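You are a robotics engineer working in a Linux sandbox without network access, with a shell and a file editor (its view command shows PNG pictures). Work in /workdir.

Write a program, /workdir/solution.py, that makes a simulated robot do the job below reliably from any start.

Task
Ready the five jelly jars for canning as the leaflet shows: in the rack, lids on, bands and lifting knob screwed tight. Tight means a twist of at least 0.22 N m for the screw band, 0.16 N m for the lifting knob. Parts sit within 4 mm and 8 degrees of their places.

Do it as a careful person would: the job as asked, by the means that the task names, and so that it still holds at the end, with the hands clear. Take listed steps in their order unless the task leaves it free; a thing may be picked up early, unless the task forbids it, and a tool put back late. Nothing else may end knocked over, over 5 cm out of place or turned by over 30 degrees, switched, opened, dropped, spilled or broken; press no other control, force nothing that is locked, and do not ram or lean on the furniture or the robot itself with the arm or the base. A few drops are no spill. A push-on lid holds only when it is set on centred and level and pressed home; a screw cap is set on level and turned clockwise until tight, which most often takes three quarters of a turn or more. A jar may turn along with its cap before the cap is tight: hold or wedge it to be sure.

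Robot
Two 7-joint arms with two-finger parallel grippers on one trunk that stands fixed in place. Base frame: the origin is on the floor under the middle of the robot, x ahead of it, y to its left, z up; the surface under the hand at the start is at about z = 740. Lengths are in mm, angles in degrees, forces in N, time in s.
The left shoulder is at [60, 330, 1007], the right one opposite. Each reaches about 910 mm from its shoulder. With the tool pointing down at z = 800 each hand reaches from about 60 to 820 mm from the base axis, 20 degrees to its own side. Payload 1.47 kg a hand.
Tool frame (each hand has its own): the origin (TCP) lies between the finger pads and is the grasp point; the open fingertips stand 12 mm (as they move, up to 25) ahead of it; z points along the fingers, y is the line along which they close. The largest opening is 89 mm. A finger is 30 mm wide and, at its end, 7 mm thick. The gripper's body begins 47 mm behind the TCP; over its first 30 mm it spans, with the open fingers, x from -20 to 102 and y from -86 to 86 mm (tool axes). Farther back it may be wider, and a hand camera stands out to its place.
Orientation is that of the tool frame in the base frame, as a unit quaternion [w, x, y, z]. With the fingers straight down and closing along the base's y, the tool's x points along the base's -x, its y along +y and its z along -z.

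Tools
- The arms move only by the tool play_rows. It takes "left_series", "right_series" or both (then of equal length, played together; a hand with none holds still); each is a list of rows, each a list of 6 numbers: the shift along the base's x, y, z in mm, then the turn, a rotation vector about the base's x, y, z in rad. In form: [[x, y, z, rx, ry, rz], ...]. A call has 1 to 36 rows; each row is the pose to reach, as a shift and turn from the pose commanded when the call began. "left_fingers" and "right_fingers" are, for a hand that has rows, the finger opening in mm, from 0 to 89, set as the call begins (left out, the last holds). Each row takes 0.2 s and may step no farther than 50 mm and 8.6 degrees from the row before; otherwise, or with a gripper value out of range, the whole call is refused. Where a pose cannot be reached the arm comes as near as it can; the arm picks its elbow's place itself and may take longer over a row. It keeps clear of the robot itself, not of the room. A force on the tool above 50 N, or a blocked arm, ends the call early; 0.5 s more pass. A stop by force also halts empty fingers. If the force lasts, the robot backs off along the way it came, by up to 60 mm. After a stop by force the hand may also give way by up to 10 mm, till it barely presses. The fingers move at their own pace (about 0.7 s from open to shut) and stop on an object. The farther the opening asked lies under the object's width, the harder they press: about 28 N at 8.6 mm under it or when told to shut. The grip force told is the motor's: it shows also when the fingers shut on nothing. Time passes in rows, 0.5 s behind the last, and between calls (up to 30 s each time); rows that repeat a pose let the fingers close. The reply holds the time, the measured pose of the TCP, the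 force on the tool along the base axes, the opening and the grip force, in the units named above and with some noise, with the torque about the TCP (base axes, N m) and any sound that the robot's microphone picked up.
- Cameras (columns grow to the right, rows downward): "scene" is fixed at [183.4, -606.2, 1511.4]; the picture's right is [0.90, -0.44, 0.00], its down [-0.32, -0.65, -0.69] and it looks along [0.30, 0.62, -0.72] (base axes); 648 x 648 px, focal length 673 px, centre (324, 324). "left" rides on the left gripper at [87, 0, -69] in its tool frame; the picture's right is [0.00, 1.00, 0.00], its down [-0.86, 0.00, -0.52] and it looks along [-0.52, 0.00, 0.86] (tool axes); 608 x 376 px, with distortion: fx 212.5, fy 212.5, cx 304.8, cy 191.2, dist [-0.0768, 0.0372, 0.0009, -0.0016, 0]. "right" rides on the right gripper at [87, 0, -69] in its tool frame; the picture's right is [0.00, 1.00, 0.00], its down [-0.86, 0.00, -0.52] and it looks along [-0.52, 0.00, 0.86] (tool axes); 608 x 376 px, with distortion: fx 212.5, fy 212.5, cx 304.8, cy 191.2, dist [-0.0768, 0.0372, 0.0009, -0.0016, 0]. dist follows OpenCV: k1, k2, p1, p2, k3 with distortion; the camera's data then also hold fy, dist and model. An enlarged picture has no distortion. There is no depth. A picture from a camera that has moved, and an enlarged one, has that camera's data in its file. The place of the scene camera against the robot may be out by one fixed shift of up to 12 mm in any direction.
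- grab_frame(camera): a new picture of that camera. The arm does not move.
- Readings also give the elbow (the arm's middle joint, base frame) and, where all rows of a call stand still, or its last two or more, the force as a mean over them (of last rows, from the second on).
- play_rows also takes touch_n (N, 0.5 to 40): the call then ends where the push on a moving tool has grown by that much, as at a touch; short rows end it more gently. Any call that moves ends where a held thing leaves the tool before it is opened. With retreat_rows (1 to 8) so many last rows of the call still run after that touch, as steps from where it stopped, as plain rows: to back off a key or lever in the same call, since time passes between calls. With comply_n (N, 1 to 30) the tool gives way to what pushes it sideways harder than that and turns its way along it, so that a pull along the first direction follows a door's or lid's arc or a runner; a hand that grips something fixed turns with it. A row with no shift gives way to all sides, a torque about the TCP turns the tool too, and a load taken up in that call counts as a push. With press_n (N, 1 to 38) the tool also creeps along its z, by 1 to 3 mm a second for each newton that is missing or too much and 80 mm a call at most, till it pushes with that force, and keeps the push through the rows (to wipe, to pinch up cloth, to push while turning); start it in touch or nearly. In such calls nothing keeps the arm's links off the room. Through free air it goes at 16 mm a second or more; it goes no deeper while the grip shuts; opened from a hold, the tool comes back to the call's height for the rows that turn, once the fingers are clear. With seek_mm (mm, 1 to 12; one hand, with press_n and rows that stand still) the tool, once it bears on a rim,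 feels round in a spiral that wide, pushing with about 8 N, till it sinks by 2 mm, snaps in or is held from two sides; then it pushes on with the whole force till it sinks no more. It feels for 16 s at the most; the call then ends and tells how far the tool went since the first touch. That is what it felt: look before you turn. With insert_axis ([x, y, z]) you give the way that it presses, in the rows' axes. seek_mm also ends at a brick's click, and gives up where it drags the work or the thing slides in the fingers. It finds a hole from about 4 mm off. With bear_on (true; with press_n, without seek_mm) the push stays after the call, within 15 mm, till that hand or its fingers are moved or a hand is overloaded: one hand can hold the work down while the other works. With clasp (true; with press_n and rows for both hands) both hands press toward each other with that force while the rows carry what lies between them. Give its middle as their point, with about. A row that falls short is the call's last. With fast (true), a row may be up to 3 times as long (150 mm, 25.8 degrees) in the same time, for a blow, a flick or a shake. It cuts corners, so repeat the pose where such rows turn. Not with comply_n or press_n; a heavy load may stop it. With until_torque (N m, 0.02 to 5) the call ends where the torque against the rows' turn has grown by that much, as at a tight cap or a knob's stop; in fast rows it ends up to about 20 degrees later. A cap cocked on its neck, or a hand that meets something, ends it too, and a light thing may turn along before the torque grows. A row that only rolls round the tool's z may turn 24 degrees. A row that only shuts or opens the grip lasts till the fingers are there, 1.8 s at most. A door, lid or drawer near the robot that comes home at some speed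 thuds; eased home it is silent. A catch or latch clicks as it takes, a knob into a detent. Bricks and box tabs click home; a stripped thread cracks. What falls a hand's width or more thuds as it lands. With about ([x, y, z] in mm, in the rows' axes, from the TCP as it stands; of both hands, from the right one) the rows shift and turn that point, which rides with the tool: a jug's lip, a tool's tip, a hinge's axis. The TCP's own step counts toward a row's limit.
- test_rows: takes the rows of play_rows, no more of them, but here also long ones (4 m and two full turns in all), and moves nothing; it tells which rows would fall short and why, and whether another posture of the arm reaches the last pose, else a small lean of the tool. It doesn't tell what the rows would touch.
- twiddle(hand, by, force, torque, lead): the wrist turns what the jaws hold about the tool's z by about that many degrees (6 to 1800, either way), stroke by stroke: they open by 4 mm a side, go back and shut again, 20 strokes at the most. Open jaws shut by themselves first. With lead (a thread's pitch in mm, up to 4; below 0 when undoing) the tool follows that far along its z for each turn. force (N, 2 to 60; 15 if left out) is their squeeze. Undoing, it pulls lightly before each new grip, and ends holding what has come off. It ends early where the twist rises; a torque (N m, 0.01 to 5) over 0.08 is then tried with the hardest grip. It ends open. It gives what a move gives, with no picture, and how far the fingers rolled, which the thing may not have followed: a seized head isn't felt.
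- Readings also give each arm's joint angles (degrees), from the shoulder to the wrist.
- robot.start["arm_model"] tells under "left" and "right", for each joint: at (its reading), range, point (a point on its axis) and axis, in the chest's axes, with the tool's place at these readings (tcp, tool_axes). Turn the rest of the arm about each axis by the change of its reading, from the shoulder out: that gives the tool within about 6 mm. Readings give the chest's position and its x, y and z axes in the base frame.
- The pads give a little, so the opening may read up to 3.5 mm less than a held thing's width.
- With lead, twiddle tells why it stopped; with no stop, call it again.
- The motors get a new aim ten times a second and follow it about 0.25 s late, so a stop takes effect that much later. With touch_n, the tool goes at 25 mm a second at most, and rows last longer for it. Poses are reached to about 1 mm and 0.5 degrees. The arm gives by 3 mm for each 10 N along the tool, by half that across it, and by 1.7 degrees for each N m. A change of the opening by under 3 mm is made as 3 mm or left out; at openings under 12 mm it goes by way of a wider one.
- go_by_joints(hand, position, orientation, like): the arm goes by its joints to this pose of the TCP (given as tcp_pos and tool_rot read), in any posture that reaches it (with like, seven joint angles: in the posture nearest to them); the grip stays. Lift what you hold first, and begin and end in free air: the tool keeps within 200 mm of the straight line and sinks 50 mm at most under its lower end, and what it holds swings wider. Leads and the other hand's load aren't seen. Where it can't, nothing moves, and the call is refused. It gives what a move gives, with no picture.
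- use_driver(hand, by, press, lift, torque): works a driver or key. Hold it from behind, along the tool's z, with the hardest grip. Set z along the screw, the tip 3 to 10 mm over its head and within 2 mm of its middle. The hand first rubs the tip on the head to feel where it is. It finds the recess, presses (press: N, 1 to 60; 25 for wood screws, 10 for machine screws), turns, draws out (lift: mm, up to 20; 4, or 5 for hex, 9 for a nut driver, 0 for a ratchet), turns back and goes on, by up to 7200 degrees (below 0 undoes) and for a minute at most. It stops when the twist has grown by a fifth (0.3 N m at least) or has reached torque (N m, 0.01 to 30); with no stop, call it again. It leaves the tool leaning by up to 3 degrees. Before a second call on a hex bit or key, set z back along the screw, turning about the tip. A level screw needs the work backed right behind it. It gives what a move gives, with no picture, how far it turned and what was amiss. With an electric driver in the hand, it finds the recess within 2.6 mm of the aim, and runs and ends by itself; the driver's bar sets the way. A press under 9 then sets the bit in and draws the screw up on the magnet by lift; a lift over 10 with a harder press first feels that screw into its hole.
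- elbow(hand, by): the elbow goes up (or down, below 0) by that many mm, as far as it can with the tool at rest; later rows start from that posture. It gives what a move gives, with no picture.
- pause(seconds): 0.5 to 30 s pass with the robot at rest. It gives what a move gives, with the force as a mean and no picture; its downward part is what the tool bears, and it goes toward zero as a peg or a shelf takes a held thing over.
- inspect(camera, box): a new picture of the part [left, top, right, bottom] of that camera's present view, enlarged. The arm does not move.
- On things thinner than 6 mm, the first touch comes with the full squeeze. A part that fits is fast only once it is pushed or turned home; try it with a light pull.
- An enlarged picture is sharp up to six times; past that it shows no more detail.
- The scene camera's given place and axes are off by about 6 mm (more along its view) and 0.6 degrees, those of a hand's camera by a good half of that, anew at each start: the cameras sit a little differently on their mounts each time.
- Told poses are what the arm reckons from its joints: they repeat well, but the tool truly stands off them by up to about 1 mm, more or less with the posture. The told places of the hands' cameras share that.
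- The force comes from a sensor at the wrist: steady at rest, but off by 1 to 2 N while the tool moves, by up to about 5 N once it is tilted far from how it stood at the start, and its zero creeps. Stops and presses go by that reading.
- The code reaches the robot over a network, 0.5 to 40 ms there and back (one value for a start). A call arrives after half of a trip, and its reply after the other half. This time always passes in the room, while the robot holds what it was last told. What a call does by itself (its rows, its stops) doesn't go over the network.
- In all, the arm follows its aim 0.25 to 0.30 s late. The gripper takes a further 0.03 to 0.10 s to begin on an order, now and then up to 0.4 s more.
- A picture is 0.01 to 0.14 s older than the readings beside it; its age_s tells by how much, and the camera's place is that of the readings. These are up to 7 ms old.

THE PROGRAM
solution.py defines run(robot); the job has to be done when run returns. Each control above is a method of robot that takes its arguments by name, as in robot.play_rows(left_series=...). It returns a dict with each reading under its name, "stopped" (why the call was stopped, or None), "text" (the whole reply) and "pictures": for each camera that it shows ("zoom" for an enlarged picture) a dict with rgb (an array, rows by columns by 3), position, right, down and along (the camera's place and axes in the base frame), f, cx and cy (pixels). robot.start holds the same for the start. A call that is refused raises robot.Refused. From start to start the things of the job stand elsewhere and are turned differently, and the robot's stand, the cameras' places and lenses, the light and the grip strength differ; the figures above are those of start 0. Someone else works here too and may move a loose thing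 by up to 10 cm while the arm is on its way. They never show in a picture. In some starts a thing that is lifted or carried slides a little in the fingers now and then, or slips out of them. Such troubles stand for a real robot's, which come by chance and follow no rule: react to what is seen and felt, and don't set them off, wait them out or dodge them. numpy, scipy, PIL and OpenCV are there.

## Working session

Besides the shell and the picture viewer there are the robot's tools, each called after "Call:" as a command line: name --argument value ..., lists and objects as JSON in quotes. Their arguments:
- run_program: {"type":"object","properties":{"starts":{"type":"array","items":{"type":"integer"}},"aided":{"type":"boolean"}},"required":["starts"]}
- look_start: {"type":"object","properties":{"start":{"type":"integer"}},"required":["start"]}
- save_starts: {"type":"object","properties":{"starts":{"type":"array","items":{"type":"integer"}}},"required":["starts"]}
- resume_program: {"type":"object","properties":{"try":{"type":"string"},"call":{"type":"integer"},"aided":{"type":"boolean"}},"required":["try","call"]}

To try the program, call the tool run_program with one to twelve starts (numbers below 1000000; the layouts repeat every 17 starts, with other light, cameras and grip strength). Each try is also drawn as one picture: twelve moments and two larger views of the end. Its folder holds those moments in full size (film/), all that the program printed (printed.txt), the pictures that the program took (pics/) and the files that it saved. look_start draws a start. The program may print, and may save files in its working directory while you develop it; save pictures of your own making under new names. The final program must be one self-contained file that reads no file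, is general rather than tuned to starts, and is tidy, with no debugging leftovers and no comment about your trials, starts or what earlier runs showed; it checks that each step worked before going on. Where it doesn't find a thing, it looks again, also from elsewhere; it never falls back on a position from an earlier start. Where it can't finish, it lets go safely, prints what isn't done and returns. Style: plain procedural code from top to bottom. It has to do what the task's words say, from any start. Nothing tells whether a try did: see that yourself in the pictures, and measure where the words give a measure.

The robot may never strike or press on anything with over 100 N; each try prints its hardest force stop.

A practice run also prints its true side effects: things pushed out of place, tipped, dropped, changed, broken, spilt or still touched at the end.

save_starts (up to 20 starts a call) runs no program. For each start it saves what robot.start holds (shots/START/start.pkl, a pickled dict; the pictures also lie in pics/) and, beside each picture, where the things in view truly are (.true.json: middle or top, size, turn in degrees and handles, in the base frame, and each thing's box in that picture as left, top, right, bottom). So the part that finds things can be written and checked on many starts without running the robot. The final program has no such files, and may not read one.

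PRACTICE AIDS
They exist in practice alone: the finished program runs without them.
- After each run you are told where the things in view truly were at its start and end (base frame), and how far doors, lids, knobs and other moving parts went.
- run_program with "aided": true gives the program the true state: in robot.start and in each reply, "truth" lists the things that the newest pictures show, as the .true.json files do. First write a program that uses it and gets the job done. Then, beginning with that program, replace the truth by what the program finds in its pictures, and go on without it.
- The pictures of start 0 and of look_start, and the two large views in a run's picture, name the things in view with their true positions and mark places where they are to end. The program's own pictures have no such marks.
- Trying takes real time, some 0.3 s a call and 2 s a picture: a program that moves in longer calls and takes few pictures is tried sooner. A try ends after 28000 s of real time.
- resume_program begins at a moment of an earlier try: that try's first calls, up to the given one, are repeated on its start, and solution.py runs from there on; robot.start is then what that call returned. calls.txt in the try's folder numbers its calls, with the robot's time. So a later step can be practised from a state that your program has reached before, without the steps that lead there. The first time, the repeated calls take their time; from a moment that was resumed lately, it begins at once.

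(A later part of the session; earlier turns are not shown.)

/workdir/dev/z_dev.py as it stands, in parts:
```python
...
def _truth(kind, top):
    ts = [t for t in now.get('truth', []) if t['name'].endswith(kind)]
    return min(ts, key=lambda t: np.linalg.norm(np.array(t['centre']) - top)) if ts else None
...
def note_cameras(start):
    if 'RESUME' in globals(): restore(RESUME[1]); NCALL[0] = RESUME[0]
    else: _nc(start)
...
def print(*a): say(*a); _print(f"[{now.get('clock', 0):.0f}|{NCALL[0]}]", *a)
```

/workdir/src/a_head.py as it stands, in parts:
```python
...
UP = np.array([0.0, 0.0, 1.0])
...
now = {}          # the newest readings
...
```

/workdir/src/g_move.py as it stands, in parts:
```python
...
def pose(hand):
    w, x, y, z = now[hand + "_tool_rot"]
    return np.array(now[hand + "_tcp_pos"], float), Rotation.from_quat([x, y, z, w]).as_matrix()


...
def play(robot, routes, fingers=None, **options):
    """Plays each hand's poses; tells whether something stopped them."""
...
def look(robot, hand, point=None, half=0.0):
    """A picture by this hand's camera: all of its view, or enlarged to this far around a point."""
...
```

```bash
cd /workdir; cat src/j_carry.py src/k_screw.py src/y_run.py
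```

```text
# ---------------------------------------------------------------- picking and placing

def holding(hand, kind):
    return abs(now[hand + "_finger_gap"] - SIZE[kind][0] + 1) < 3.5


def hover(robot, hand, part, lean):
    """Measures a part from a hand's width above it."""
    _, position, rotation = pick_stance(hand, part, lean)
    travel(robot, hand, position + 80 * UP, rotation, fingers=89)
    examine(robot, hand, part)


def pick(robot, hand, part, lean):
    """Takes a measured part and lifts it, unless a last look shows that it has been moved."""
    kind = part["kind"]
    _, position, rotation = pick_stance(hand, part, lean)
    part["avoid"].append(rotation)
    before, way_in = part["top"], part["axis"] if part["axis"][2] > 0.9 else UP
    height = GRIP[kind][1] + (14 if part["axis"][2] > 0.9 else 28)
    above = position + (height + 8) * way_in
    if apart(pose(hand)[0], position) < 40:
        move(robot, hand, (above + 30 * UP, rotation), (above, rotation), fingers=89, step=25)
    else:
        travel(robot, hand, above, rotation, fingers=89)
    if not examine(robot, hand, part) or np.linalg.norm(part["top"] - before) > 10:
        return False
    position = position + part["top"] - before
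    move(robot, hand, (position + height * way_in, rotation), fingers=opening_for(kind))
    part["exact"] = False
    if feel(robot, hand, position, step=4, force=5):
        if np.linalg.norm(pose(hand)[0] - position) > 4:
            raise Trouble(f"the fingers met something beside the {kind}")
        move(robot, hand, (pose(hand)[0] + 3 * way_in, rotation))
    set_fingers(robot, hand, GRIP[kind][2])
    if not holding(hand, kind):
        raise Trouble(f"the fingers missed the {kind}")
    position, rotation = pose(hand)
    forget(part)
    held.update(kind=kind, home=(position, rotation), part=part,
                top=(part["top"] - position) @ rotation * [1, 0, 1], axis=unit(part["axis"] @ rotation * [1, 0, 1]))
    foot = part["top"] - SIZE[kind][1] * UP
    if kind == "lid" and foot[2] > world["table"] + 14 and cup_under(part) is None:
        stands.append(foot)
    elif part["axis"] is UP and foot[2] < world["table"] + 10:
        vacated.append(foot)
    move(robot, hand, (position + 20 * UP, rotation), step=10)
    return True


def check_grip(hand):
    if not holding(hand, held["kind"]):
        raise Trouble(f"the {held['kind']} has slipped out")


def see_held(robot, hand):
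    """Measures how the part, held about level, sits in the fingers."""
    check_grip(hand)
    kind, (position, rotation) = held["kind"], pose(hand)
    top, axis = position + rotation @ held["top"], rotation @ held["axis"]
    view = look(robot, hand, top, 45)
    axes = [turned(rotation[:, 1], tilt) @ axis for tilt in (0, -6, 6, -12, 12, -18, 18)]
    found = kind == "lid" and measure(kind, view, top, 12) or measure(kind, view, top, 12, axes, (-9, -6, -3, 0, 3))
    if found:
        held.update(top=(found[0] - position) @ rotation, axis=found[1] @ rotation)


def carrying(top, rotation):
    """The tool pose, turned much like this, that holds the part level with its top at this point."""
    rotation = tipping(rotation @ held["axis"], UP) @ rotation
    return top - rotation @ held["top"], rotation


def find_place(robot, hand, cup, lean):
    """Where the held part's top is to go, seen from close by, and the tool's turn for putting it there."""
    kind, layer = held["kind"], filled[cup]
    for turn in (0, 30, -30):
        place = rack_point(PLACED[kind], cup)
        rotation = stance(hand, kind, place, UP, lean, obstacles(None, cup))[2]
        if rotation is None:
            raise Trouble("the cup is out of reach")
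        if layer == 0:
            travel(robot, hand, *viewpoint(hand, rack_point(PLATE), rotation, safe_height(kind), 10))
            if sight_rack(robot, hand) and apart(rack_point(0, cup), place) < 10:
                return rack_point(PLACED[kind], cup), rotation
        else:
            below = rack_point(PLACED[LAYERS[layer - 1]], cup)
            travel(robot, hand, *viewpoint(hand, below, turned(UP, turn) @ rotation, safe_height(kind), 19))
            if found := measure(LAYERS[layer - 1], look(robot, hand, below, 50), below, 6):
                return at_height(found[0], place[2]), rotation
        check_grip(hand)
        find_rack(robot, hand)
    raise Trouble(f"the place for the {kind} can't be seen")


def let_go(robot, hand):
    set_fingers(robot, hand, opening_for(held["kind"]))
    held.clear()
    position, rotation = pose(hand)
    move(robot, hand, (position + 35 * UP, rotation), step=12)


def check_cup(robot, hand, cup, layer, place, rotation):
    """Notes whether a cup holds this layer at this place. A part that sits badly counts as loose again."""
    kind = LAYERS[layer]
    filled[cup], askew = layer, None
    for turn in (0, 40):
        travel(robot, hand, *viewpoint(hand, place, turned(UP, turn) @ rotation, safe_height(), 36), fingers=89)
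        view = look(robot, hand, place, 55)
        found = measure(kind, view, place, 5)
        if found and apart(found[0], place) < 2.5:
            filled[cup] = layer + 1
            return
        askew = askew or measure(kind, view, place, 15, axes_around(UP, 7, 14), (0, 5, 10, 22))
    if askew:
        note_part(kind, *askew, exact=True)


def put(robot, hand, cup, lean):
    """Sets the held part in its cup, or on what is in it."""
    kind = held["kind"]
    gap, leeway = {"jar": (28.0, 3.5), "lid": (11.0, 7.0), "band": (14.0, 4.0)}[kind]
    for _ in range(3):
        place, rotation = find_place(robot, hand, cup, lean)
        travel(robot, hand, *carrying(place + (gap + 12) * UP, rotation))
        see_held(robot, hand)
        for _ in range(2):
            move(robot, hand, carrying(place + gap * UP, rotation))
        seat = carrying(place, rotation)[0]
        feel(robot, hand, seat - 4 * UP, step=2.5 if kind == "jar" else 1.5, force=5)
        check_grip(hand)
        if pose(hand)[0][2] < seat[2] + leeway:
            let_go(robot, hand)
            return check_cup(robot, hand, cup, filled[cup], place, rotation)
    raise Trouble(f"the {kind} does not go into its place")


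def review_rack(robot, hand, layer):
    """Sees anew where the rack stands and which of its cups hold this layer."""
    take_turn(robot, hand)
    find_rack(robot, hand)
    loose[:] = [part for part in loose if cup_under(part) is None]
    for cup in range(5):
        place = rack_point(PLACED[LAYERS[layer]], cup)
        check_cup(robot, hand, cup, layer, place, attitude(outward(hand, place), 15))


def recover(robot):
    """After a mishap: sets a held part back where it was, lets go, and takes the hands away."""
    first = world["hand"]
    if held and holding(first, held["kind"]):
        position, rotation = held["home"]
        with contextlib.suppress(Trouble):
            travel(robot, first, position + 15 * UP, rotation)
        feel(robot, first, at_height(pose(first)[0], position[2] - 4))
        loose.append(held["part"])
    held.clear()
    for hand in (first, other(first)):
        if now[hand + "_finger_gap"] < 62:
            set_fingers(robot, hand, 68)
        with contextlib.suppress(Trouble):
            park(robot, hand)


def bring_one(robot, kind):
    """Brings a part of this kind to a cup, or first takes a close look at it."""
    search_table(robot, kind)
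    part, cup, hand, lean = choose(kind)
    take_turn(robot, hand)
    if not part["exact"]:
        hover(robot, hand, part, lean)
    elif pick(robot, hand, part, lean):
        put(robot, hand, cup, lean)


# ---------------------------------------------------------------- screwing

# Per kind: the turn of a stroke and of one of its rows, the push in N, and the twist in N m to reach.
SCREW = {"band": (96.0, 4.0, 4.0, 0.37), "knob": (260.0, 12.0, 10.0, 0.33)}


def near_hand():
    """The hand on the rack's side."""
    return "left" if world["rack"][1] >= 0 else "right"


def twist(robot, hand, degrees, step, **options):
    """Turns the tool clockwise where it stands; tells whether something stopped it."""
    count = max(1, int(np.ceil(abs(degrees) / step)))
    rows = [[0, 0, 0, 0, 0, -np.radians(degrees) * min(row / count, 1)] for row in range(1, count + 3)]
    return call(robot.play_rows, **{hand + "_series": rows}, **options)["stopped"]


def torque(hand):
    return now[hand + "_torque"][2]


def screw_home(robot, hand, kind, position, yaw):
    """Turns the band or knob at this grip point tight, in strokes about this yaw, and lets go of it."""
    stroke, step, press, wanted_twist = SCREW[kind]
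    for _ in range(14):
        set_fingers(robot, hand, SIZE[kind][0] + 10)
        idle = [torque(hand)]
        twist(robot, hand, heading(hand, *pose(hand)) - yaw - stroke / 2, 20)
        idle.append(torque(hand))
        move(robot, hand, (position, attitude(yaw + stroke / 2)))
        zero = np.mean(idle + [torque(hand)])
        set_fingers(robot, hand, 0)
        if not holding(hand, kind):
            raise Trouble(f"the fingers missed the {kind}")
        stopped = twist(robot, hand, stroke, step, press_n=press, until_torque=0.12)
        for creep in range(14):
            if torque(hand) - zero < 0.1 and not (stopped and creep < 5):
                break
            twist(robot, hand, 1.5 if torque(hand) - zero < wanted_twist else 0.2, step, press_n=press)
            if torque(hand) - zero > wanted_twist:
                set_fingers(robot, hand, SIZE[kind][0] + 10)
                return
    raise Trouble(f"the {kind} does not get tight")


# ---------------------------------------------------------------- tightening the bands

def grip_post(robot, hand, yaw):
    """Takes the rack's post between the fingers, upright if the arm reaches so."""
    point = rack_point(POST_TOP - 14)
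    for lean in range(0, 41, 5):
        rotation = attitude(yaw if lean == 0 else outward(hand, point), lean)
        position = point - 12 * rotation[:, 2]
        if spare_reach(hand, at_height(position, world["table"] + safe_height()), rotation) > 0:
            break
    travel(robot, hand, position + 32 * UP, rotation, fingers=36)
    if feel(robot, hand, position, step=5, force=5) or not 5 < set_fingers(robot, hand, 0) < 13:
        raise Trouble("the fingers missed the post")


def draw_rack_near(robot, hand):
    """Slides the rack by its post as far as it takes to screw on it with an upright tool."""
    find_rack(robot, hand)
    middle = rack_point(safe_height("knob"))
    goal = np.clip(middle, [470, -190, 0], [740, 190, 2000])
    while spare_reach(hand, goal, attitude(0)) < 4:
        goal = goal - towards(outward(hand, goal))
    if apart(goal, middle) > 3:
        grip_post(robot, hand, 0)
        position, rotation = pose(hand)
        move(robot, hand, (position + goal - middle, rotation), step=4)
        set_fingers(robot, hand, 36)
        world["rack"][:2] = goal[:2]
        find_rack(robot, hand)


def holding_pose(angle, back=0.0, up=0.0):
    """The nearly level pose that holds the jar at this bearing from the post by its body, or short of that."""
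    return rack_point(49.5 + up) + CUP_CIRCLE * towards(angle) - [15 + back, 0, 0], attitude(0, 77)


def cup_angle(cup):
    return nearest_angle(world["rack"][3] + 72 * cup, 180)


def bring_holder(robot, holder, angle):
    """Takes the holding hand to a little short of the jar at this bearing."""
    if not sideways(holder):
        park(robot, other(holder))
        go_by_joints(robot, holder, *holding_pose(angle, 80, 150), [20, 52, 45, 120, -130, 93, 145])
    move(robot, holder, holding_pose(angle, 62), fingers=72, step=20)


def turn_rack(robot, hand, holder, cup, end):
    """One hand holds the post as a pivot while the other takes a cup's jar round to this bearing, and keeps it."""
    start = cup_angle(cup)
    grip_post(robot, hand, (start - end) / 2)
    move(robot, holder, holding_pose(start, 50))
    if feel(robot, holder, holding_pose(start)[0], step=5, force=6):
        raise Trouble("the fingers met something beside the jar")
    set_fingers(robot, holder, GRIP["jar"][2])
    if not holding(holder, "jar"):
        raise Trouble("the fingers missed the jar")
    position, rotation = pose(hand)
    for angles, up in ((np.r_[start, np.linspace(start, end, int(abs(end - start) / 4) + 2)], 2.0), ([end] * 3, 2.0)):
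        if play(robot, {hand: [(position, turned(UP, angle - start) @ rotation) for angle in angles],
                        holder: [holding_pose(angle, up=up) for angle in angles]}):
            raise Trouble("the rack does not turn")
    world["rack"][3] += end - start
    set_fingers(robot, hand, 36)
    move(robot, holder, holding_pose(end))


def see_band(robot, hand, top):
    """The pose of the band near this point, seen from straight above it."""
    for turn in (0, 25, -25):
        travel(robot, hand, top + 70 * UP, attitude(turn), fingers=89)
        if found := measure("band", look(robot, hand, top, 50), top, 6, [UP], (-5, 0, 5)):
            return found
    raise Trouble("the band can't be seen")


def tighten_one(robot):
    """Turns the next jar to where one hand can hold it while the other screws its band tight."""
    if not sideways(other(world["hand"])):
        take_turn(robot, near_hand())
        draw_rack_near(robot, world["hand"])
    hand, holder = world["hand"], other(world["hand"])
    end = 180 - 36 * SIDE[hand]
    facing = sorted((cup for cup in range(5) if abs(cup_angle(cup) - 180) < 50), key=lambda c: abs(cup_angle(c) - end))
    cup = next((cup for cup in facing if cup not in tight), facing[-1])
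    bring_holder(robot, holder, cup_angle(cup))
    before = rack_point(0, cup)
    find_rack(robot, hand)
    if apart(rack_point(0, cup), before) > 15:
        raise Trouble("the rack has been moved")
    turn_rack(robot, hand, holder, cup, end)
    if cup not in tight:
        top, _ = see_band(robot, hand, rack_point(PLACED["band"], cup))
        position = at_height(top, world["table"] + SCREWED["band"] + 11)
        move(robot, hand, (position + 35 * UP, attitude(48)), fingers=SIZE["band"][0] + 10)
        if feel(robot, hand, position, step=4, force=5):
            raise Trouble("the fingers met something beside the band")
        screw_home(robot, hand, "band", position, 0)
        top, axis = see_band(robot, hand, at_height(top, world["table"] + SCREWED["band"]))
        if top[2] > world["table"] + SCREWED["band"] + 2.5 or angle_between(axis, UP) > 5:
            raise Trouble("a band has jammed before it was down")
        tight.add(cup)
    set_fingers(robot, holder, 72)
    move(robot, holder, holding_pose(end, 62), step=15)


# ---------------------------------------------------------------- the knob

def in_holders_way(point):
    middle = rack_point(0)
    return point[0] < middle[0] - 70 and abs(point[1] - middle[1]) < 165


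def knob_hand(part, top):
    """The hand that can best take a knob that stands here with an upright tool and screw it on, and the cost."""
    post = rack_point(safe_height("knob"))
    costs = {hand: stance(hand, "knob", top, UP, 0, obstacles(part))[0] if spare_reach(hand, post, attitude(0)) > -5
             or hand == near_hand() else np.inf for hand in SIDE}
    return min(costs.items(), key=lambda item: item[1])


def stand_knob(robot, part):
    """Stands the knob upright on a cleared place that is handy and out of the way."""
    tops = [foot + SIZE["knob"][1] * UP for foot in vacated if not in_holders_way(foot + [-30, 0, 0])]
    tops = [(knob_hand(part, top)[1] + apart(top, part["top"]) / 200, top) for top in tops
            if apart(top, rack_point(0)) > PLATE_RADIUS + 50]
    ways = [(pick_stance(hand, part, lean)[0] + cost + put_cost, hand, lean, top, rotation)
            for hand in SIDE for lean in (0, 15, 33, -33) for cost, top in tops
            for put_cost, _, rotation in [stance(hand, "knob", top, UP, lean, obstacles(part))]]
    cost, hand, lean, top, rotation = min(ways, key=lambda way: way[0], default=[np.inf] * 5)
    if cost == np.inf:
        raise Trouble("the knob can't be stood in a handy place")
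    take_turn(robot, hand)
    if pick(robot, hand, part, lean):
        travel(robot, hand, *carrying(top + 14 * UP, rotation))
        feel(robot, hand, carrying(top - 8 * UP, rotation)[0], step=1.5)
        check_grip(hand)
        let_go(robot, hand)
        note_part("knob", top + 6 * UP)


def ready_knob(robot):
    """Sees to it that the knob stands upright, measured, handy and out of the way; gives it and the hand for it."""
    for _ in range(8):
        search_table(robot, "knob")
        part = known("knob")[0]
        if not part["exact"]:
            take_turn(robot, "left" if part["top"][1] > 0 else "right")
            examine(robot, world["hand"], part)
            continue
        hand, cost = knob_hand(part, part["top"])
        if part["axis"] is UP and cost < np.inf and (len(tight) == 5 or not in_holders_way(part["top"])):
            return part, hand
        stand_knob(robot, part)
    raise Trouble("the knob can't be made ready")


def start_knob(robot, hand, yaw):
    """Sets the held knob on the post, gives it a first stroke and tries it with a light pull."""
    stroke, step, press, _ = SCREW["knob"]
    top, rotation = rack_point(PLACED["knob"]), attitude(yaw + stroke / 2)
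    travel(robot, hand, *carrying(top + 16 * UP, rotation))
    move(robot, hand, carrying(top + 14 * UP, rotation))
    check_grip(hand)
    seat = carrying(top, rotation)[0]
    if not feel(robot, hand, seat - 3 * UP, step=1.5, force=3):
        raise Trouble("the knob does not meet the post")
    twist(robot, hand, 10, 2, press_n=6)
    if pose(hand)[0][2] > seat[2] + 2.5:
        call(robot.play_rows, **{hand + "_series": [[0.0] * 6] * 3}, press_n=8, seek_mm=6)
    if twist(robot, hand, stroke - 10, step, press_n=press, until_torque=0.2):
        twist(robot, hand, heading(hand, *pose(hand)) - yaw - stroke / 2 - 15, step)
        raise Trouble("the knob binds on its thread")
    if not feel(robot, hand, pose(hand)[0] + 14 * UP, step=1, force=press + 5):
        raise Trouble("the knob has not caught on its thread")
    held.clear()
    loose.clear()


def fit_knob(robot):
    """Takes the knob to the post, unless it is on already, and screws it tight."""
    if not world.get("knob on"):
        part, hand = ready_knob(robot)
        take_turn(robot, hand)
        if not pick(robot, hand, part, 0):
            return
        find_rack(robot, hand)
        start_knob(robot, hand, outward(hand, rack_point(0)))
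        world["knob on"] = True
    else:
        hand = world["hand"]
        draw_rack_near(robot, hand)
        travel(robot, hand, rack_point(SCREWED["knob"] + 4), attitude(0), fingers=70)
    yaw = outward(hand, rack_point(0))
    screw_home(robot, hand, "knob", at_height(pose(hand)[0], world["table"] + SCREWED["knob"] + 4), yaw)
    found = locate_knob(robot, hand, {"top": rack_point(SCREWED["knob"] + 6), "axis": UP, "exact": False})
    if not found or np.linalg.norm(found[0] - rack_point(SCREWED["knob"])) > 4:
        raise Trouble("the knob does not sit down on the post")
    tight.add("knob")


# ---------------------------------------------------------------- the job

MOST_MISHAPS = 12


def take_in_scene(robot):
    """Finds the rack, calibrates both cameras on it, and notes where the leaflet and the parts are."""
    for aside in (0, 70, -70):
        views = survey(robot, aside)
        middle = spot_rack(views, TABLE_MIDDLE, TABLE_HALF)
        if middle is not None:
            break
    else:
        raise Trouble("the rack is not found")
    world["rack"] = np.r_[middle, 0.0]
    world["leaflet"] = spot_leaflet(views)
    for hand in SIDE:
        calibrate(robot, hand)
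    for kind in SIZE:
        take_stock(kind, views, TABLE_MIDDLE, TABLE_HALF)


def work_left():
    jobs = [(f"{kind}s to put in place", wanted(kind)) for kind in LAYERS]
    jobs += [("bands to tighten", len(set(range(5)) - tight)), ("knob to screw tight", int("knob" not in tight))]
    return ", ".join(f"{count} {job}" for job, count in jobs if count)


def next_step(robot):
    """Does the next thing in the leaflet's order."""
    if min(filled) < len(LAYERS):
        bring_one(robot, LAYERS[min(filled)])
    elif len(tight) < 5:
        if not tight:
            ready_knob(robot)
        tighten_one(robot)
    else:
        fit_knob(robot)


def run(robot):
    now.update(robot.start)
    note_cameras(robot.start)
    mishaps, unsure = 0, False
    for _ in range(120):
        try:
            if not loose and not any(filled):
                take_in_scene(robot)
            elif unsure and min(filled) < len(LAYERS):
                review_rack(robot, near_hand(), min(filled))
            else:
                next_step(robot)
            unsure = False
        except Trouble as trouble:
            print(f"Mishap: {trouble}.")
            recover(robot)
            mishaps, unsure = mishaps + 1, True
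        if not work_left() or mishaps > MOST_MISHAPS:
            break
    recover(robot)
    print(f"Not done: {work_left()}." if work_left() else "Done.")
```

```bash
cd /workdir; cat dev/z_dev.py dev/mk.sh dev/res.sh dev/lib.py dev/show.py; cat tmp/few.py; ls runs; cat runs/028_start1/log.txt | tail -60
```

```text
# ================= development logging
import pickle, time, traceback
np.set_printoptions(precision=1, suppress=True, linewidth=200)
VIEWS = []
def say(*a): print(f"[{now.get('clock', 0):.0f}|{NCALL[0]}]", *a)
NCALL = [0]
def _wrap(name, before=None, after=None):
    inner = globals()[name]
    def outer(*a, **k):
        if before: before(*a, **k)
        r = inner(*a, **k)
        if after: after(r, *a, **k)
        return r
    globals()[name] = outer
def _truth(kind, top):
    ts = [t for t in now.get('truth', []) if t['name'].endswith(kind)]
    return min(ts, key=lambda t: np.linalg.norm(np.array(t['centre']) - top)) if ts else None
def _call(r, control, **k):
    NCALL[0] += 1
    odd = [l for l in r['text'].split('\n') if any(w in l for w in ('reach', 'sound', 'heard', 'left the', 'slip', 'short', 'itself', 'clear', 'gave', 'give'))]
    if odd or (r['stopped'] and 'touch_n' not in k and 'until_torque' not in k): say('  !!', r['stopped'], ' | '.join(odd)[:260])
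def _look(v, robot, hand, point=None, half=0):
    VIEWS.append({**v, 'rgb': cv2.imencode('.jpg', v['rgb'].astype(np.uint8), [1, 97])[1], 'n': NCALL[0], 'P': point, 'mount': cameras[hand]['mount'], 'truth': now.get('truth'), 'held': dict(held)})
SH = [0]; DEPTH = [0]; SN = []
_wrap('search_rims', after=lambda r, *a: SN.append(len(r)))
def _trace(r, *a): SH.append(r[0])
def _knob(r, views, middle): say('   knob', len(views), round(max(SH[-9:])), r and (r[0], r[1] * 100)); SH.clear()
def _measure(r, kind, view, top, within, axes=None, rises=(0,)):
    DEPTH[0] -= 1; n = SN.pop(); q = max(SH[-n:]); del SH[-n:]
    if DEPTH[0] and r is None: return
    s = f"   {kind} {view['hand'][0]} {'free' if axes else 'level'} q{q:.2f} "
    if r is None: say(s + f"NOT FOUND near {top}"); return
    t = _truth(kind, r[0]); s += f"{r[0]} d{r[0]-top} tilt {angle_between(r[1], UP):.1f}"
    if t: s += f" err {r[0] - r[1] * SIZE[kind][1] / 2 - t['centre']} t{t['tilt']}"
    say(s)
def _rack(r, robot, hand):
    t = _truth('rack', rack_point(0))
    say('   rack', hand[0], None if r is None else len(r[1][1]), world['rack'], (world['rack'][:2] - t['centre'][:2], t['yaw']) if t else '')
def _feel(r, robot, hand, goal, **k): say('   feel', r, pose(hand)[0] - goal, now[hand + '_ft_force'])
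_wrap('call', after=_call); _wrap('look', after=_look); _wrap('trace_rims', after=_trace); _wrap('measure', before=lambda *a: DEPTH.__setitem__(0, DEPTH[0] + 1), after=_measure)
_wrap('trace_knob', after=_trace); _wrap('measure_knob', after=_knob)
_wrap('twist', after=lambda r, robot, hand, d, step, **k: k and say('   twist', d, bool(r), pose(hand)[0], round(heading(hand, *pose(hand))), now[hand + '_ft_force'], 'T', torque(hand), torque(other(hand)), now[hand + '_finger_gap'], pose(other(hand))[0], now[other(hand) + '_ft_force']))
_wrap('play', after=lambda r, robot, routes, *a, **k: len(routes) == 2 and not a and say('   both', *[(pose(h)[0] - routes[h][-1][0], now[h + '_ft_force']) for h in routes]))
_wrap('holding', after=lambda r, hand, kind: r or say('   NOT holding', kind, now[hand + '_finger_gap'], now[hand + '_grasp_force']))
_wrap('turn_rack', before=lambda robot, hand, holder, cup, end: say('turn', cup, round(cup_angle(cup)), end), after=lambda r, robot, hand, holder, *a: say('   turned', now[hand + '_ft_force'], now[holder + '_ft_force'], pose(holder)[0], np.array(now[holder + '_joint angles']).astype(int)))
_wrap('sight_rack', after=_rack); _wrap('feel', after=_feel)
_wrap('fit_mount', after=lambda r, s: say('mount', r[0][0], np.degrees(r[0][1]), r[1], round(r[2], 2)))
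_wrap('take_stock', after=lambda r, kind, *a: say('stock', kind, [p['top'][:2].astype(int).tolist() for p in loose if p['kind'] == kind]))
_wrap('spot_leaflet', after=lambda r, v: say('leaflet', r[1][::10].astype(int)))
_wrap('pick', before=lambda robot, hand, part, lean: say('pick', part['kind'], hand, lean), after=lambda r, robot, hand, *a: say('   gap', now[hand + '_finger_gap'], now[hand + '_grasp_force'], np.array(now[hand + '_joint angles']).astype(int)))
_wrap('put', before=lambda robot, hand, cup, lean: say('put', cup))
_wrap('see_held', before=lambda robot, hand: held.update(was=(held['top'], held['axis'])), after=lambda r, robot, hand: say('   held moved', held['top'] - held['was'][0], round(angle_between(held['axis'], held['was'][1]), 1)))
def snapshot(): return pickle.dumps((cameras, world, [{**p, 'views': [], 'exact': p['exact'] and p['kind'] != 'knob'} for p in loose], stands, filled, vacated, tight))
def restore(blob):
    c, w, l, s, f, v, t = pickle.loads(blob); cameras.update(c); world.update(w); loose[:] = l; stands[:] = s; filled[:] = f; vacated[:] = v; tight.update(t)
    for p in loose:
        if p['axis'][2] == 1: p['axis'] = UP
def _snap(tag):
    open(f'state_{tag}_{NCALL[0]}.pkl', 'wb').write(snapshot()); say('== state', tag)
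_wrap('take_in_scene', after=lambda r, robot: _snap('scene')); 
LAST = [None]
def _step(r, robot):
    key = (min(filled), len(tight))
    if key != LAST[0]: LAST[0] = key; _snap('%d%d' % key)
_wrap('next_step', after=_step)
_nc = note_cameras
def note_cameras(start):
    if 'RESUME' in globals(): restore(RESUME[1]); NCALL[0] = RESUME[0]
    else: _nc(start)
_run = run
def run(robot):
    try: (globals().get('dev_run') or _run)(robot)
    except Exception: say(traceback.format_exc()); print(traceback.format_exc()[-300:])
    finally: pickle.dump(VIEWS, open('views.pkl', 'wb')); say('END', filled)
LOG = open('log.txt', 'w'); _print = print
def say(*a): _print(f"[{now.get('clock', 0):.0f}|{NCALL[0]}]", *a, file=LOG, flush=True)
def print(*a): say(*a); _print(f"[{now.get('clock', 0):.0f}|{NCALL[0]}]", *a)
#!/bin/sh
cd /workdir; cat src/*.py dev/z_dev.py "$@" > solution.py && python -m py_compile solution.py
#!/bin/sh
# dev/res.sh RUN STATE: builds solution.py for resuming at that state
cd /workdir; python - "$@" <<'P'
import sys,glob
f=glob.glob(f'runs/{sys.argv[1]}*/state_{sys.argv[2]}_*.pkl')[0]; n=int(f.split('_')[-1][:-4])
open('tmp/resume.py','w').write(f'RESUME = ({n}, {open(f,"rb").read()!r})\n'); print(f,n)
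P
shift 2; dev/mk.sh tmp/resume.py "$@"
import glob,pickle,sys,os,time
sys.path.insert(0,'/workdir/dev')
from mont import mont
for _f in sorted(glob.glob('/workdir/src/[a-x]_*.py')): exec(compile(open(_f).read(),_f,'exec'))
NOM=np.array([[0,1,0],[-.856,0,-.5169],[-.5169,0,.856]]).T
def load(run):
    L,T=pickle.load(open(run+'/log.pkl','rb'))
    for h in SIDE: cameras[h]={'mount':(np.array([87,0,-69.]),np.zeros(3))}
    V=[]
    for l in L:
        c=l['cam']; A=np.stack([c['right'],c['down'],c['along']],1)
        V.append(dict(hand=l['hand'],rgb=c['rgb'].astype(np.float32),axes=A,tool=A@NOM.T,tcp=l['p'],f=c['f'],middle=np.array([c['cx'],c['cy']]),gap=89,tag=l['tag'],truth=l['truth'],P=l['P']))
    if os.path.exists(run+'/mount.pkl') and not os.environ.get('RAW'):
        for h,m in pickle.load(open(run+'/mount.pkl','rb')).items(): cameras[h]['mount']=m
    return V,T
RUNS=sorted(glob.glob('/workdir/runs/02[23]_start*'))
def views(run):
    run=glob.glob(f'/workdir/runs/{run}*')[0]; out={}
    for v in pickle.load(open(run+'/views.pkl','rb')):
        v['rgb']=cv2.imdecode(v['rgb'],1).astype(np.float32); out[v['n']]=v
    return out
def use(v):
    cameras.setdefault(v['hand'],{})['mount']=v['mount']; return v
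def tile(v,txt=''):
    im=v['rgb'][...,::-1].astype(np.uint8).copy(); cv2.putText(im,f"{v['n']} {txt}",(2,20),0,.7,(0,255,0),2); return im
from lib import *
V=views(sys.argv[1]); mont([tile(V[int(n)]) for n in sys.argv[2:]],3,'/workdir/tmp/m.png',.7)
MOST_MISHAPS = 3
002_start1
003_start4
004_start4
005_start4
006_start4
007_start4
008_start4
009_start4
010_start4
011_start4
012_start4
013_start4
014_start4
015_start4
016_start4
017_start4
018_start4
019_start4
020_start4
021_start4
022_start18
022_start24
022_start25
023_start17
023_start19
023_start20
023_start22
023_start23
023_start26
023_start27
023_start29
023_start30
023_start33
024_start4
024_start7
024_start8
025_start4
025_start7
026_start4
027_start4
028_start1
028_start13
028_start25
028_start6
028_start7
028_start8
[138|98]    jar l free q0.26 NOT FOUND near [733.8 100.6 826. ]
[143|102] stock jar [[856, 196], [746, 208], [680, 400], [781, 33], [653, -16], [734, -40]]
[143|102]    gap 88.3 0.1 [ 15  26  11  87 -21  52  46]
[143|102] pick jar left 22
[146|104]    jar l free q0.55 [780.7  32.2 821.5] d[-0.5 -0.9 -0.6] tilt 10.3 err [146.  -51.3   4.1] t0
[150|106]    feel False [ 0.5  0.3 -0.1] [-0.1, -0.1, 0.0]
[151|107]    NOT holding jar 39.7 0.1
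[151|107] Mishap: the fingers missed the jar.
[160|112]    rack l 68 [696.8  35.7 746.    1. ] (array([-0.2, -0.3]), -89.0)
[161|114]    jar l level q0.32 NOT FOUND near [769.7  37.  818. ]
[161|114]    jar l free q0.65 [780.7  33.1 822.7] d[11.  -3.9  4.7] tilt 7.0 err [145.8 -48.    4.9] t0
[165|116]    jar l level q0.25 NOT FOUND near [769.7  37.  818. ]
[166|118]    jar l level q0.19 NOT FOUND near [718.  105.5 818. ]
[166|118]    jar l free q0.67 [733.8 100.8 825.8] d[15.8 -4.7  7.8] tilt 11.5 err [101.8  18.9   8.5] t0
[169|120]    jar l level q0.33 NOT FOUND near [718.  105.5 818. ]
[172|122]    jar l level q0.84 [638.2  77.9 818.1] d[1.2 0.4 0.1] tilt 0.0 err [ 0.2 -0.1  0.1] t0
[173|124]    jar l level q0.21 NOT FOUND near [638.5  -8.3 818. ]
[173|124]    jar l free q0.66 [652.9 -16.2 825. ] d[14.4 -7.9  7. ] tilt 5.4 err [ 17.5 -96.5   7.1] t0
[177|126]    jar l level q0.29 NOT FOUND near [638.5  -8.3 818. ]
[178|128]    jar l level q0.23 NOT FOUND near [720.6 -33.3 818. ]
[178|128]    jar l free q0.70 [734.3 -40.5 825.8] d[13.7 -7.1  7.8] tilt 11.1 err [ 101.1 -123.5    8.5] t0
[182|130]    jar l level q0.32 NOT FOUND near [720.6 -33.3 818. ]
[182|130] pick jar left 0
[186|132]    jar l free q0.27 NOT FOUND near [733.8 100.8 825.8]
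[190|136] stock jar [[856, 196], [746, 208], [680, 400], [780, 33], [652, -16], [734, -40]]
[190|136]    gap 88.3 0.1 [ 15  25  10  88 -21  51  47]
[190|136] pick jar left 22
[192|138]    jar l free q0.30 NOT FOUND near [780.7  33.1 822.7]
[198|142] stock jar [[856, 196], [746, 208], [680, 400], [652, -16], [734, -40]]
[198|142]    gap 88.3 0.1 [ 19  42  13  61 -23  62  44]
[198|142] pick jar left 15
[201|144]    jar l free q0.55 [733.4 -39.9 827.2] d[-0.8  0.5  1.3] tilt 13.0 err [ 102.7 -121.4   10.1] t0
[205|146]    feel False [-0.3  0.1 -0.1] [0.2, -0.3, 0.4]
[206|147]    NOT holding jar 39.7 0.1
[206|147] Mishap: the fingers missed the jar.
[215|152]    rack l 71 [697.1  35.8 746.    1.1] (array([ 0.1, -0.2]), -89.0)
[216|154]    jar l level q0.28 NOT FOUND near [770.1  37.1 818. ]
[216|154]    jar l free q0.65 [781.1  33.  822.6] d[11.1 -4.1  4.6] tilt 7.1 err [146.5 -47.9   4.9] t0
[220|156]    jar l level q0.25 NOT FOUND near [770.1  37.1 818. ]
[222|158]    jar l level q0.18 NOT FOUND near [718.4 105.6 818. ]
[222|158]    jar l free q0.66 [733.7 100.5 826.1] d[15.3 -5.1  8.1] tilt 11.4 err [101.4  18.2   8.8] t0
[224|160]    jar l level q0.25 NOT FOUND near [718.4 105.6 818. ]
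[227|162]    jar l level q0.83 [638.2  78.2 818. ] d[1.  0.6 0. ] tilt 0.0 err [0.2 0.2 0. ] t0
[228|164]    jar l level q0.19 NOT FOUND near [638.9  -8.2 818. ]
[228|164]    jar l free q0.64 [652.5 -16.5 824.4] d[13.7 -8.2  6.4] tilt 5.3 err [ 17.1 -96.5   6.5] t0
[232|166]    jar l level q0.30 NOT FOUND near [638.9  -8.2 818. ]
[233|168]    jar l level q0.29 NOT FOUND near [721.  -33.2 818. ]
[233|168]    jar l free q0.69 [734.2 -40.2 826. ] d[13.2 -7.   8. ] tilt 11.2 err [ 101.2 -123.1    8.6] t0
[237|170]    jar l level q0.28 NOT FOUND near [721.  -33.2 818. ]
[237|170] pick jar left 0
[241|172]    jar l free q0.26 NOT FOUND near [733.7 100.5 826.1]
[245|176] stock jar [[856, 196], [746, 208], [680, 400], [781, 33], [652, -16], [734, -40]]
[245|176]    gap 88.3 0.1 [ 15  26  10  87 -20  52  46]
[245|176] pick jar left 22
[248|178]    jar l free q0.59 [780.   32.7 822. ] d[-1.1 -0.4 -0.7] tilt 10.3 err [145.7 -50.6   4.6] t0
[252|180]    feel False [-0.4 -0.1 -0.4] [0.5, -0.2, 0.7]
[253|181]    NOT holding jar 39.7 0.0
[253|181] Mishap: the fingers missed the jar.
[259|184] Not done: 4 jars to put in place, 5 lids to put in place, 5 bands to put in place, 5 bands to tighten, 1 knob to screw tight.
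[259|184] END [0, 0, 1, 0, 0]
```

```bash
cd /workdir; head -64 runs/028_start1/log.txt; cat runs/028_start1/calls.txt | sed -n 55,92p | cut -c1-260; ls runs/028_start1 runs/028_start1/film | head -40
```

```text
[15|20] leaflet [5000 5000 1075  949  943  937  931  925  925  925 5000 5000]
[23|23]    rack l 56 [698.6  32.9 746.    0.9] (array([ 1.6, -3.1]), -89.0)
[26|25]    rack l 64 [697.9  35.1 746.    0.8] (array([ 0.9, -0.9]), -89.0)
[28|27]    rack l 76 [698.7  38.5 746.    0.8] (array([1.7, 2.5]), -89.0)
[32|29]    rack l 60 [693.7  40.4 746.    0.9] (array([-3.3,  4.4]), -89.0)
[34|31]    rack l 56 [693.8  35.  746.    0.8] (array([-3.2, -1. ]), -89.0)
[34|31] mount [ 90.2   1.9 -77.3] [ 0.4  0.  -0.2] [697.   35.7 746.8   1.1] 0.16
[43|35]    rack r 65 [699.4  32.6 746.    1. ] (array([ 2.4, -3.4]), -89.0)
[46|37]    rack r 70 [699.8  36.  746.    1. ] (array([2.8, 0. ]), -89.0)
[49|39]    rack r 78 [696.9  39.2 746.    1. ] (array([-0.1,  3.2]), -89.0)
[52|41]    rack r 67 [692.3  37.9 746.    1. ] (array([-4.7,  1.9]), -89.0)
[55|43]    rack r 65 [692.5  34.  746.    1. ] (array([-4.5, -2. ]), -89.0)
[55|43] mount [ 87.5   3.4 -70.5] [-0.3  0.1 -0.1] [696.6  35.6 745.4   1.1] 0.23
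[55|43] stock jar [[682, 310], [532, 392], [856, 196], [746, 208], [680, 400]]
[55|43] stock lid [[696, -218], [696, -306], [784, -218], [696, -130], [784, -130]]
[55|43] stock band [[660, 522], [548, -236], [592, -400], [606, -154], [528, 204]]
[55|43] stock knob [[750, 388]]
[55|43] == state scene
[67|47]    jar l free q0.84 [680.1 310.1 819.8] d[-1.9  0.1  0.8] tilt 0.2 err [0.  0.2 0.8] t0
[67|47] == state 00
[67|47] pick jar left 0
[70|49]    jar l free q0.86 [680.  309.9 819.9] d[-0.1 -0.2  0.1] tilt 0.1 err [ 0.1 -0.1  0.9] t0
[74|51]    feel False [ 0.3 -0.   0.1] [0.1, 0.3, 0.2]
[77|53]    gap 54.1 27.6 [ -3  37   6  87  -3  55 -28]
[77|53] put 2
[80|55]    rack l 71 [697.1  36.  746.    1.1] (array([0.1, 0. ]), -89.0)
[81|57]    jar l free q0.93 [637.9  78.  850.9] d[-0.3  0.  -6.5] tilt 0.2 err [-0.2  0.1  0.9] t0
[81|57]    held moved [-0.3  0.1  6.5] 0.1
[87|60]    feel True [0.9 0.2 4.9] [-0.1, 0.2, -1.5]
[91|64]    jar l level q0.91 [637.9  78.  818. ] d[0.6 0.2 0. ] tilt 0.0 err [-0.1  0.   0. ] t0
[95|66]    jar l free q0.91 [529.3 391.2 816.3] d[-2.7 -0.8 -2.7] tilt 12.4 err [0.1 0.2 1.1] t12
[95|66] pick jar left 0
[98|68]    jar l free q0.89 [529.3 391.1 816.4] d[ 0.  -0.1  0. ] tilt 12.4 err [0.1 0.1 1.2] t12
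[101|70]    feel False [0.4 0.3 0.5] [0.0, 0.9, 0.1]
[104|72]    gap 54.7 27.5 [ -3   7  -4 137   5  22  -4]
[104|72] put 3
[105|73]   !! stopped in row 6 (left hand): the held thing left the tool; the commanded pose is now the measured one heard: thud | stopped in row 6 (left hand): the held thing left the tool; the commanded pose is now the measured one
[105|73] Mishap: the left hand was stopped on its way.
[105|73]    NOT holding jar 39.7 0.0
[107|74]   !! None heard: crash
[113|78]    rack l 72 [697.3  35.9 746.    1.1] (array([ 0.3, -0.1]), -89.0)
[114|80]    jar l level q0.28 NOT FOUND near [770.3  37.3 818. ]
[114|80]    jar l free q0.62 [781.2  33.1 822.2] d[10.8 -4.2  4.2] tilt 6.9 err [146.4 -47.7   4.4] t0
[117|82]    jar l level q0.29 NOT FOUND near [770.3  37.3 818. ]
[119|84]    jar l level q0.19 NOT FOUND near [718.6 105.8 818. ]
[119|84]    jar l free q0.67 [733.8 100.6 826. ] d[15.2 -5.2  8. ] tilt 11.3 err [101.6  18.4   8.7] t0
[122|86]    jar l level q0.22 NOT FOUND near [718.6 105.8 818. ]
[124|88]    jar l level q0.84 [638.1  78.  818. ] d[0.6 0.3 0. ] tilt 0.0 err [0.1 0.  0. ] t0
[126|90]    jar l level q0.22 NOT FOUND near [639.1  -8.1 818. ]
[126|90]    jar l free q0.67 [653.  -16.7 824.4] d[13.9 -8.6  6.4] tilt 6.0 err [ 17.5 -97.6   6.6] t0
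[129|92]    jar l level q0.29 NOT FOUND near [639.1  -8.1 818. ]
[131|94]    jar l level q0.29 NOT FOUND near [721.2 -33.  818. ]
[131|94]    jar l free q0.68 [734.2 -40.4 825.8] d[13.  -7.3  7.8] tilt 11.1 err [ 101.3 -123.1    8.5] t0
[134|96]    jar l level q0.31 NOT FOUND near [721.2 -33.  818. ]
[134|96] pick jar left 0
[138|98]    jar l free q0.26 NOT FOUND near [733.8 100.6 826. ]
[143|102] stock jar [[856, 196], [746, 208], [680, 400], [781, 33], [653, -16], [734, -40]]
[143|102]    gap 88.3 0.1 [ 15  26  11  87 -21  52  46]
[143|102] pick jar left 22
[146|104]    jar l free q0.55 [780.7  32.2 821.5] d[-0.5 -0.9 -0.6] tilt 10.3 err [146.  -51.3   4.1] t0
[150|106]    feel False [ 0.5  0.3 -0.1] [-0.1, -0.1, 0.0]
[151|107]    NOT holding jar 39.7 0.1
[151|107] Mishap: the fingers missed the jar.
[160|112]    rack l 68 [696.8  35.7 746.    1. ] (array([-0.2, -0.3]), -89.0)
55 79.5 s inspect
56 81.2 s play_rows
57 81.2 s inspect
58 82.7 s play_rows
59 83.7 s play_rows
60 87.1 s play_rows
61 88.2 s play_rows
62 89.6 s play_rows
63 91.3 s play_rows
64 91.3 s inspect
65 94.8 s play_rows
66 94.8 s inspect
67 97.6 s play_rows
68 97.6 s inspect
69 98.6 s play_rows
70 101.4 s play_rows
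71 102.5 s play_rows
72 103.9 s play_rows
73 105.4 s play_rows
74 106.8 s play_rows
75 107.8 s play_rows
76 109.1 s go_by_joints
77 112.7 s play_rows
78 112.7 s inspect
79 114.0 s play_rows
80 114.0 s inspect
81 117.3 s play_rows
82 117.3 s inspect
83 119.1 s play_rows
84 119.1 s inspect
85 122.1 s play_rows
86 122.1 s inspect
87 124.1 s play_rows
88 124.1 s inspect
89 125.9 s play_rows
90 125.9 s inspect
91 129.2 s play_rows
92 129.2 s inspect
runs/028_start1:
calls.txt
film
film.png
log.txt
pics
printed.txt
solution.py
state_00_47.pkl
state_scene_43.pkl
views.pkl

runs/028_start1/film:
00_0s.png
01_18s.png
02_39s.png
03_62s.png
04_79s.png
05_101s.png
06_113s.png
07_134s.png
08_160s.png
09_190s.png
10_227s.png
11_259s.png
```

```bash
cd /workdir; for s in 6 7 8 13 25; do echo == $s; grep -E "held moved|!!|gap|Mishap" runs/028_start$s/log.txt | grep -v "gap 8" | cut -c1-150; done
```

```text
== 6
[76|53]    gap 54.8 27.7 [-10  14   4 128  -3  21   2]
[82|57]    held moved [ 0.1  0.4 -0. ] 0.1
[105|73]    gap 54.0 28.0 [-3 40  7 81 -5 57  2]
[109|77]    held moved [-0.1  0.5 -0. ] 0.0
[131|92]    gap 54.8 28.1 [-8 36 -7 91  0 45 31]
[137|96]    held moved [ 0.1  0.5 -0.1] 0.2
[159|111]    gap 54.4 27.5 [-6 38  0 86  0 55  0]
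[164|115]    held moved [-0.8  0.3 -0.1] 0.1
[187|130]    gap 54.4 27.2 [-20  46  -6  75   5  50  -2]
[193|134]    held moved [ 0.2  0.1 -0.1] 0.6
[215|150]    gap 48.4 22.5 [24 48  9 75 -8 48  4]
[219|154]    held moved [-0.4 -0.1 -0. ] 0.1
== 7
[80|53]    gap 54.0 20.2 [ 21  39  26  95 -27  35  17]
[86|57]    held moved [-0.2  0.3 -0. ] 0.2
[112|74]    gap 54.0 19.9 [ -3  38  14  86 -10  56  51]
[117|78]    held moved [-0.   0.2 -0.3] 0.0
[139|93]    gap 54.8 19.4 [-15  42  11  78  -9  59  35]
[145|97]    held moved [-0.2  0.2  0.1] 0.1
[166|112]    gap 54.4 19.8 [ -8  45  18  84 -22  31  13]
[172|116]    held moved [0.1 0.  0.1] 0.2
[195|132]    gap 54.8 20.1 [-18  32  22 103 -20  32  13]
[201|136]    held moved [0.1 0.3 0.2] 0.3
[222|151]    gap 49.2 19.6 [ 14  65  33  63 -33  30  -3]
[227|155]    held moved [0.4 0.3 0.3] 0.5
== 8
[76|53]    gap 54.4 23.9 [-11  28   5 101  -3  50  32]
[81|57]    held moved [0.  0.4 0.2] 0.1
[102|72]    gap 54.8 23.6 [ -1  33  15  97 -11  42   7]
[109|77]    held moved [-0.3  0.4 -0.1] 0.3
[132|92]    gap 54.8 24.2 [-22  38   5  87  -4  54   2]
[138|96]    held moved [ 0.2  0.5 -0.3] 0.5
[159|111]    gap 54.8 23.9 [ -9  28  12 102  -8  50   5]
[164|115]    held moved [-0.   0.4  0.1] 0.0
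[186|130]    gap 54.0 23.6 [ -8  51  11  65 -11  55   5]
[192|134]    held moved [ 0.2  0.3 -0. ] 0.2
[217|151]    gap 49.6 19.2 [  3  37  14  94 -11  49  21]
[222|155]    held moved [-1.5  0.1  0.1] 0.3
== 13
[80|54]    gap 54.5 28.3 [ 35  40  31  90 -35  54  23]
[86|58]    held moved [-0.1 -0.2  0. ] 0.3
[108|73]    gap 54.1 28.2 [  0   3  32 140  -2  37   2]
[113|77]    held moved [ 0.  -0.  -0.1] 0.4
[139|94]    gap 54.7 28.3 [ 3 32 13 95 -9 52  6]
[144|98]    held moved [ 0.5  0.1 -0. ] 0.3
[166|113]    gap 54.5 28.0 [ -3  17  18 119  -7  44 -24]
[171|117]    held moved [ 0.5  0.2 -0.1] 0.1
[195|132]    gap 54.7 28.1 [ -5  15   9 121  -3  42   2]
[200|136]    held moved [ 0.3  0.3 -0.1] 0.2
[224|153]    gap 49.7 21.9 [ -9  15   9 127  -4  37   3]
[229|157]    held moved [-1.3 -0.   0.1] 0.2
== 25
[76|53]    gap 54.3 28.0 [-12  28   5 101  -3  50  31]
[83|57]    held moved [-0.2  0.   0.2] 0.3
[106|72]    gap 54.8 28.0 [-22  38   5  87  -3  54   2]
[112|76]    held moved [ 0.5  0.1 -0.3] 0.1
[136|94]    gap 54.8 27.9 [  0  39  15  85 -11  56   7]
[143|98]    held moved [ 0.1  0.1 -0.2] 0.2
[166|113]    gap 54.8 27.4 [-12  24  15 112 -10  36   6]
[172|117]    held moved [0.3 0.1 0.1] 0.2
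[195|133]    gap 54.0 27.7 [-10  52  13  65 -12  55   6]
[201|137]    held moved [ 0.3  0.3 -0.1] 0.6
[227|154]    gap 49.7 19.1 [ 11  29   4 111 -13  25  26]
[231|158]    held moved [-0.   0.4  0. ] 0.5
```

```bash
cd /workdir; cat > tmp/x_slip.py <<'E'
def dev_run(robot):
    now.update(robot.start); note_cameras(robot.start)
    hand='left'; p,r=pose(hand); print('start',p,now['left_finger_gap'],now['left_ft_force'],now['left_torque'])
    for k in range(1,9):
        s=play(robot,{hand:[(p+14*k*UP,r)]})
        t=_truth('jar',pose(hand)[0])
        v=look(robot,hand)
        t=_truth('jar',pose(hand)[0])
        print(k,s,pose(hand)[0],now['left_finger_gap'],now['left_grasp_force'],now['left_ft_force'],(np.array(t['centre'])-pose(hand)[0])@pose(hand)[1],t['tilt'])
E
dev/mk.sh tmp/x_slip.py; cat runs/028_start1/printed.txt | head -5
```

```text
[105|73] Mishap: the left hand was stopped on its way.
[151|107] Mishap: the fingers missed the jar.
[206|147] Mishap: the fingers missed the jar.
[253|181] Mishap: the fingers missed the jar.
[259|184] Not done: 4 jars to put in place, 5 lids to put in place, 5 bands to put in place, 5 bands to tighten, 1 knob to screw tight.
```

Call:
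resume_program --try "028_start1" --call 72 --aided true

```text
start 1: the program ran to its end; ended at 104 s after 0 calls; force stops 0; side effects: jelly jar4 is still touched; picture: runs/029_start1/film.png
truly, at the start (base frame, mm): canner rack middle [697.0, 36.0, 799.0], turned -89.0 degrees; plum jelly jar middle [680.0, 398.0, 783.0], turned -90.0 degrees; flat jar lid middle [695.0, -129.0, 763.0], turned -90.0 degrees; plum jelly jar middle [680.0, 310.0, 783.0], turned -90.0 degrees; flat jar lid middle [696.0, -217.0, 763.0], turned -90.0 degrees; plum jelly jar middle [744.0, 207.0, 783.0], turned 92.0 degrees; flat jar lid middle [696.0, -305.0, 763.0], turned -90.0 degrees; plum jelly jar middle [858.0, 196.0, 776.0], turned 23.0 degrees; flat jar lid middle [783.0, -129.0, 763.0], turned -90.0 degrees; plum jelly jar middle [537.0, 391.0, 780.0], turned -127.0 degrees; flat jar lid middle [784.0, -217.0, 763.0], turned -90.0 degrees; screw band middle [606.0, -155.0, 755.0], turned -89.0 degrees; screw band middle [549.0, -237.0, 752.0], turned -154.0 degrees; screw band middle [592.0, -401.0, 748.0], turned 10.0 degrees; screw band middle [661.0, 523.0, 748.0], turned -32.0 degrees; screw band middle [528.0, 204.0, 752.0], turned 163.0 degrees
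truly, at the end (base frame, mm): canner rack middle [697.0, 36.0, 800.0], turned -89.0 degrees; plum jelly jar middle [680.0, 398.0, 783.0], turned -90.0 degrees; flat jar lid middle [695.0, -129.0, 763.0], turned -90.0 degrees; plum jelly jar middle [638.0, 78.0, 782.0], turned -81.0 degrees; flat jar lid middle [696.0, -217.0, 763.0], turned -90.0 degrees; plum jelly jar middle [744.0, 207.0, 783.0], turned 92.0 degrees; flat jar lid middle [696.0, -305.0, 763.0], turned -90.0 degrees; plum jelly jar middle [858.0, 196.0, 776.0], turned 23.0 degrees; flat jar lid middle [783.0, -129.0, 763.0], turned -90.0 degrees; plum jelly jar middle [536.0, 392.0, 800.0], turned -127.0 degrees; flat jar lid middle [784.0, -217.0, 763.0], turned -90.0 degrees; screw band middle [606.0, -155.0, 755.0], turned -89.0 degrees; screw band middle [549.0, -237.0, 752.0], turned -154.0 degrees; screw band middle [592.0, -401.0, 748.0], turned 10.0 degrees; screw band middle [661.0, 523.0, 748.0], turned -32.0 degrees; screw band middle [528.0, 204.0, 752.0], turned 163.0 degrees
[104|0] ^^^^^^^^^^^
  File "solution.py", line 1489, in note_cameras
    else: _nc(start)
          ~~~^^^^^^^
  File "solution.py", line 646, in note_cameras
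    picture, (position, rotation) = start["pictures"][hand], pose(hand)
                                    ~~~~~~~~~~~~~~~~~^^^^^^
KeyError: 'left'
```

```bash
cd /workdir; dev/res.sh 028_start1 00 tmp/x_slip.py
```

```text
runs/028_start1/state_00_47.pkl 47
```

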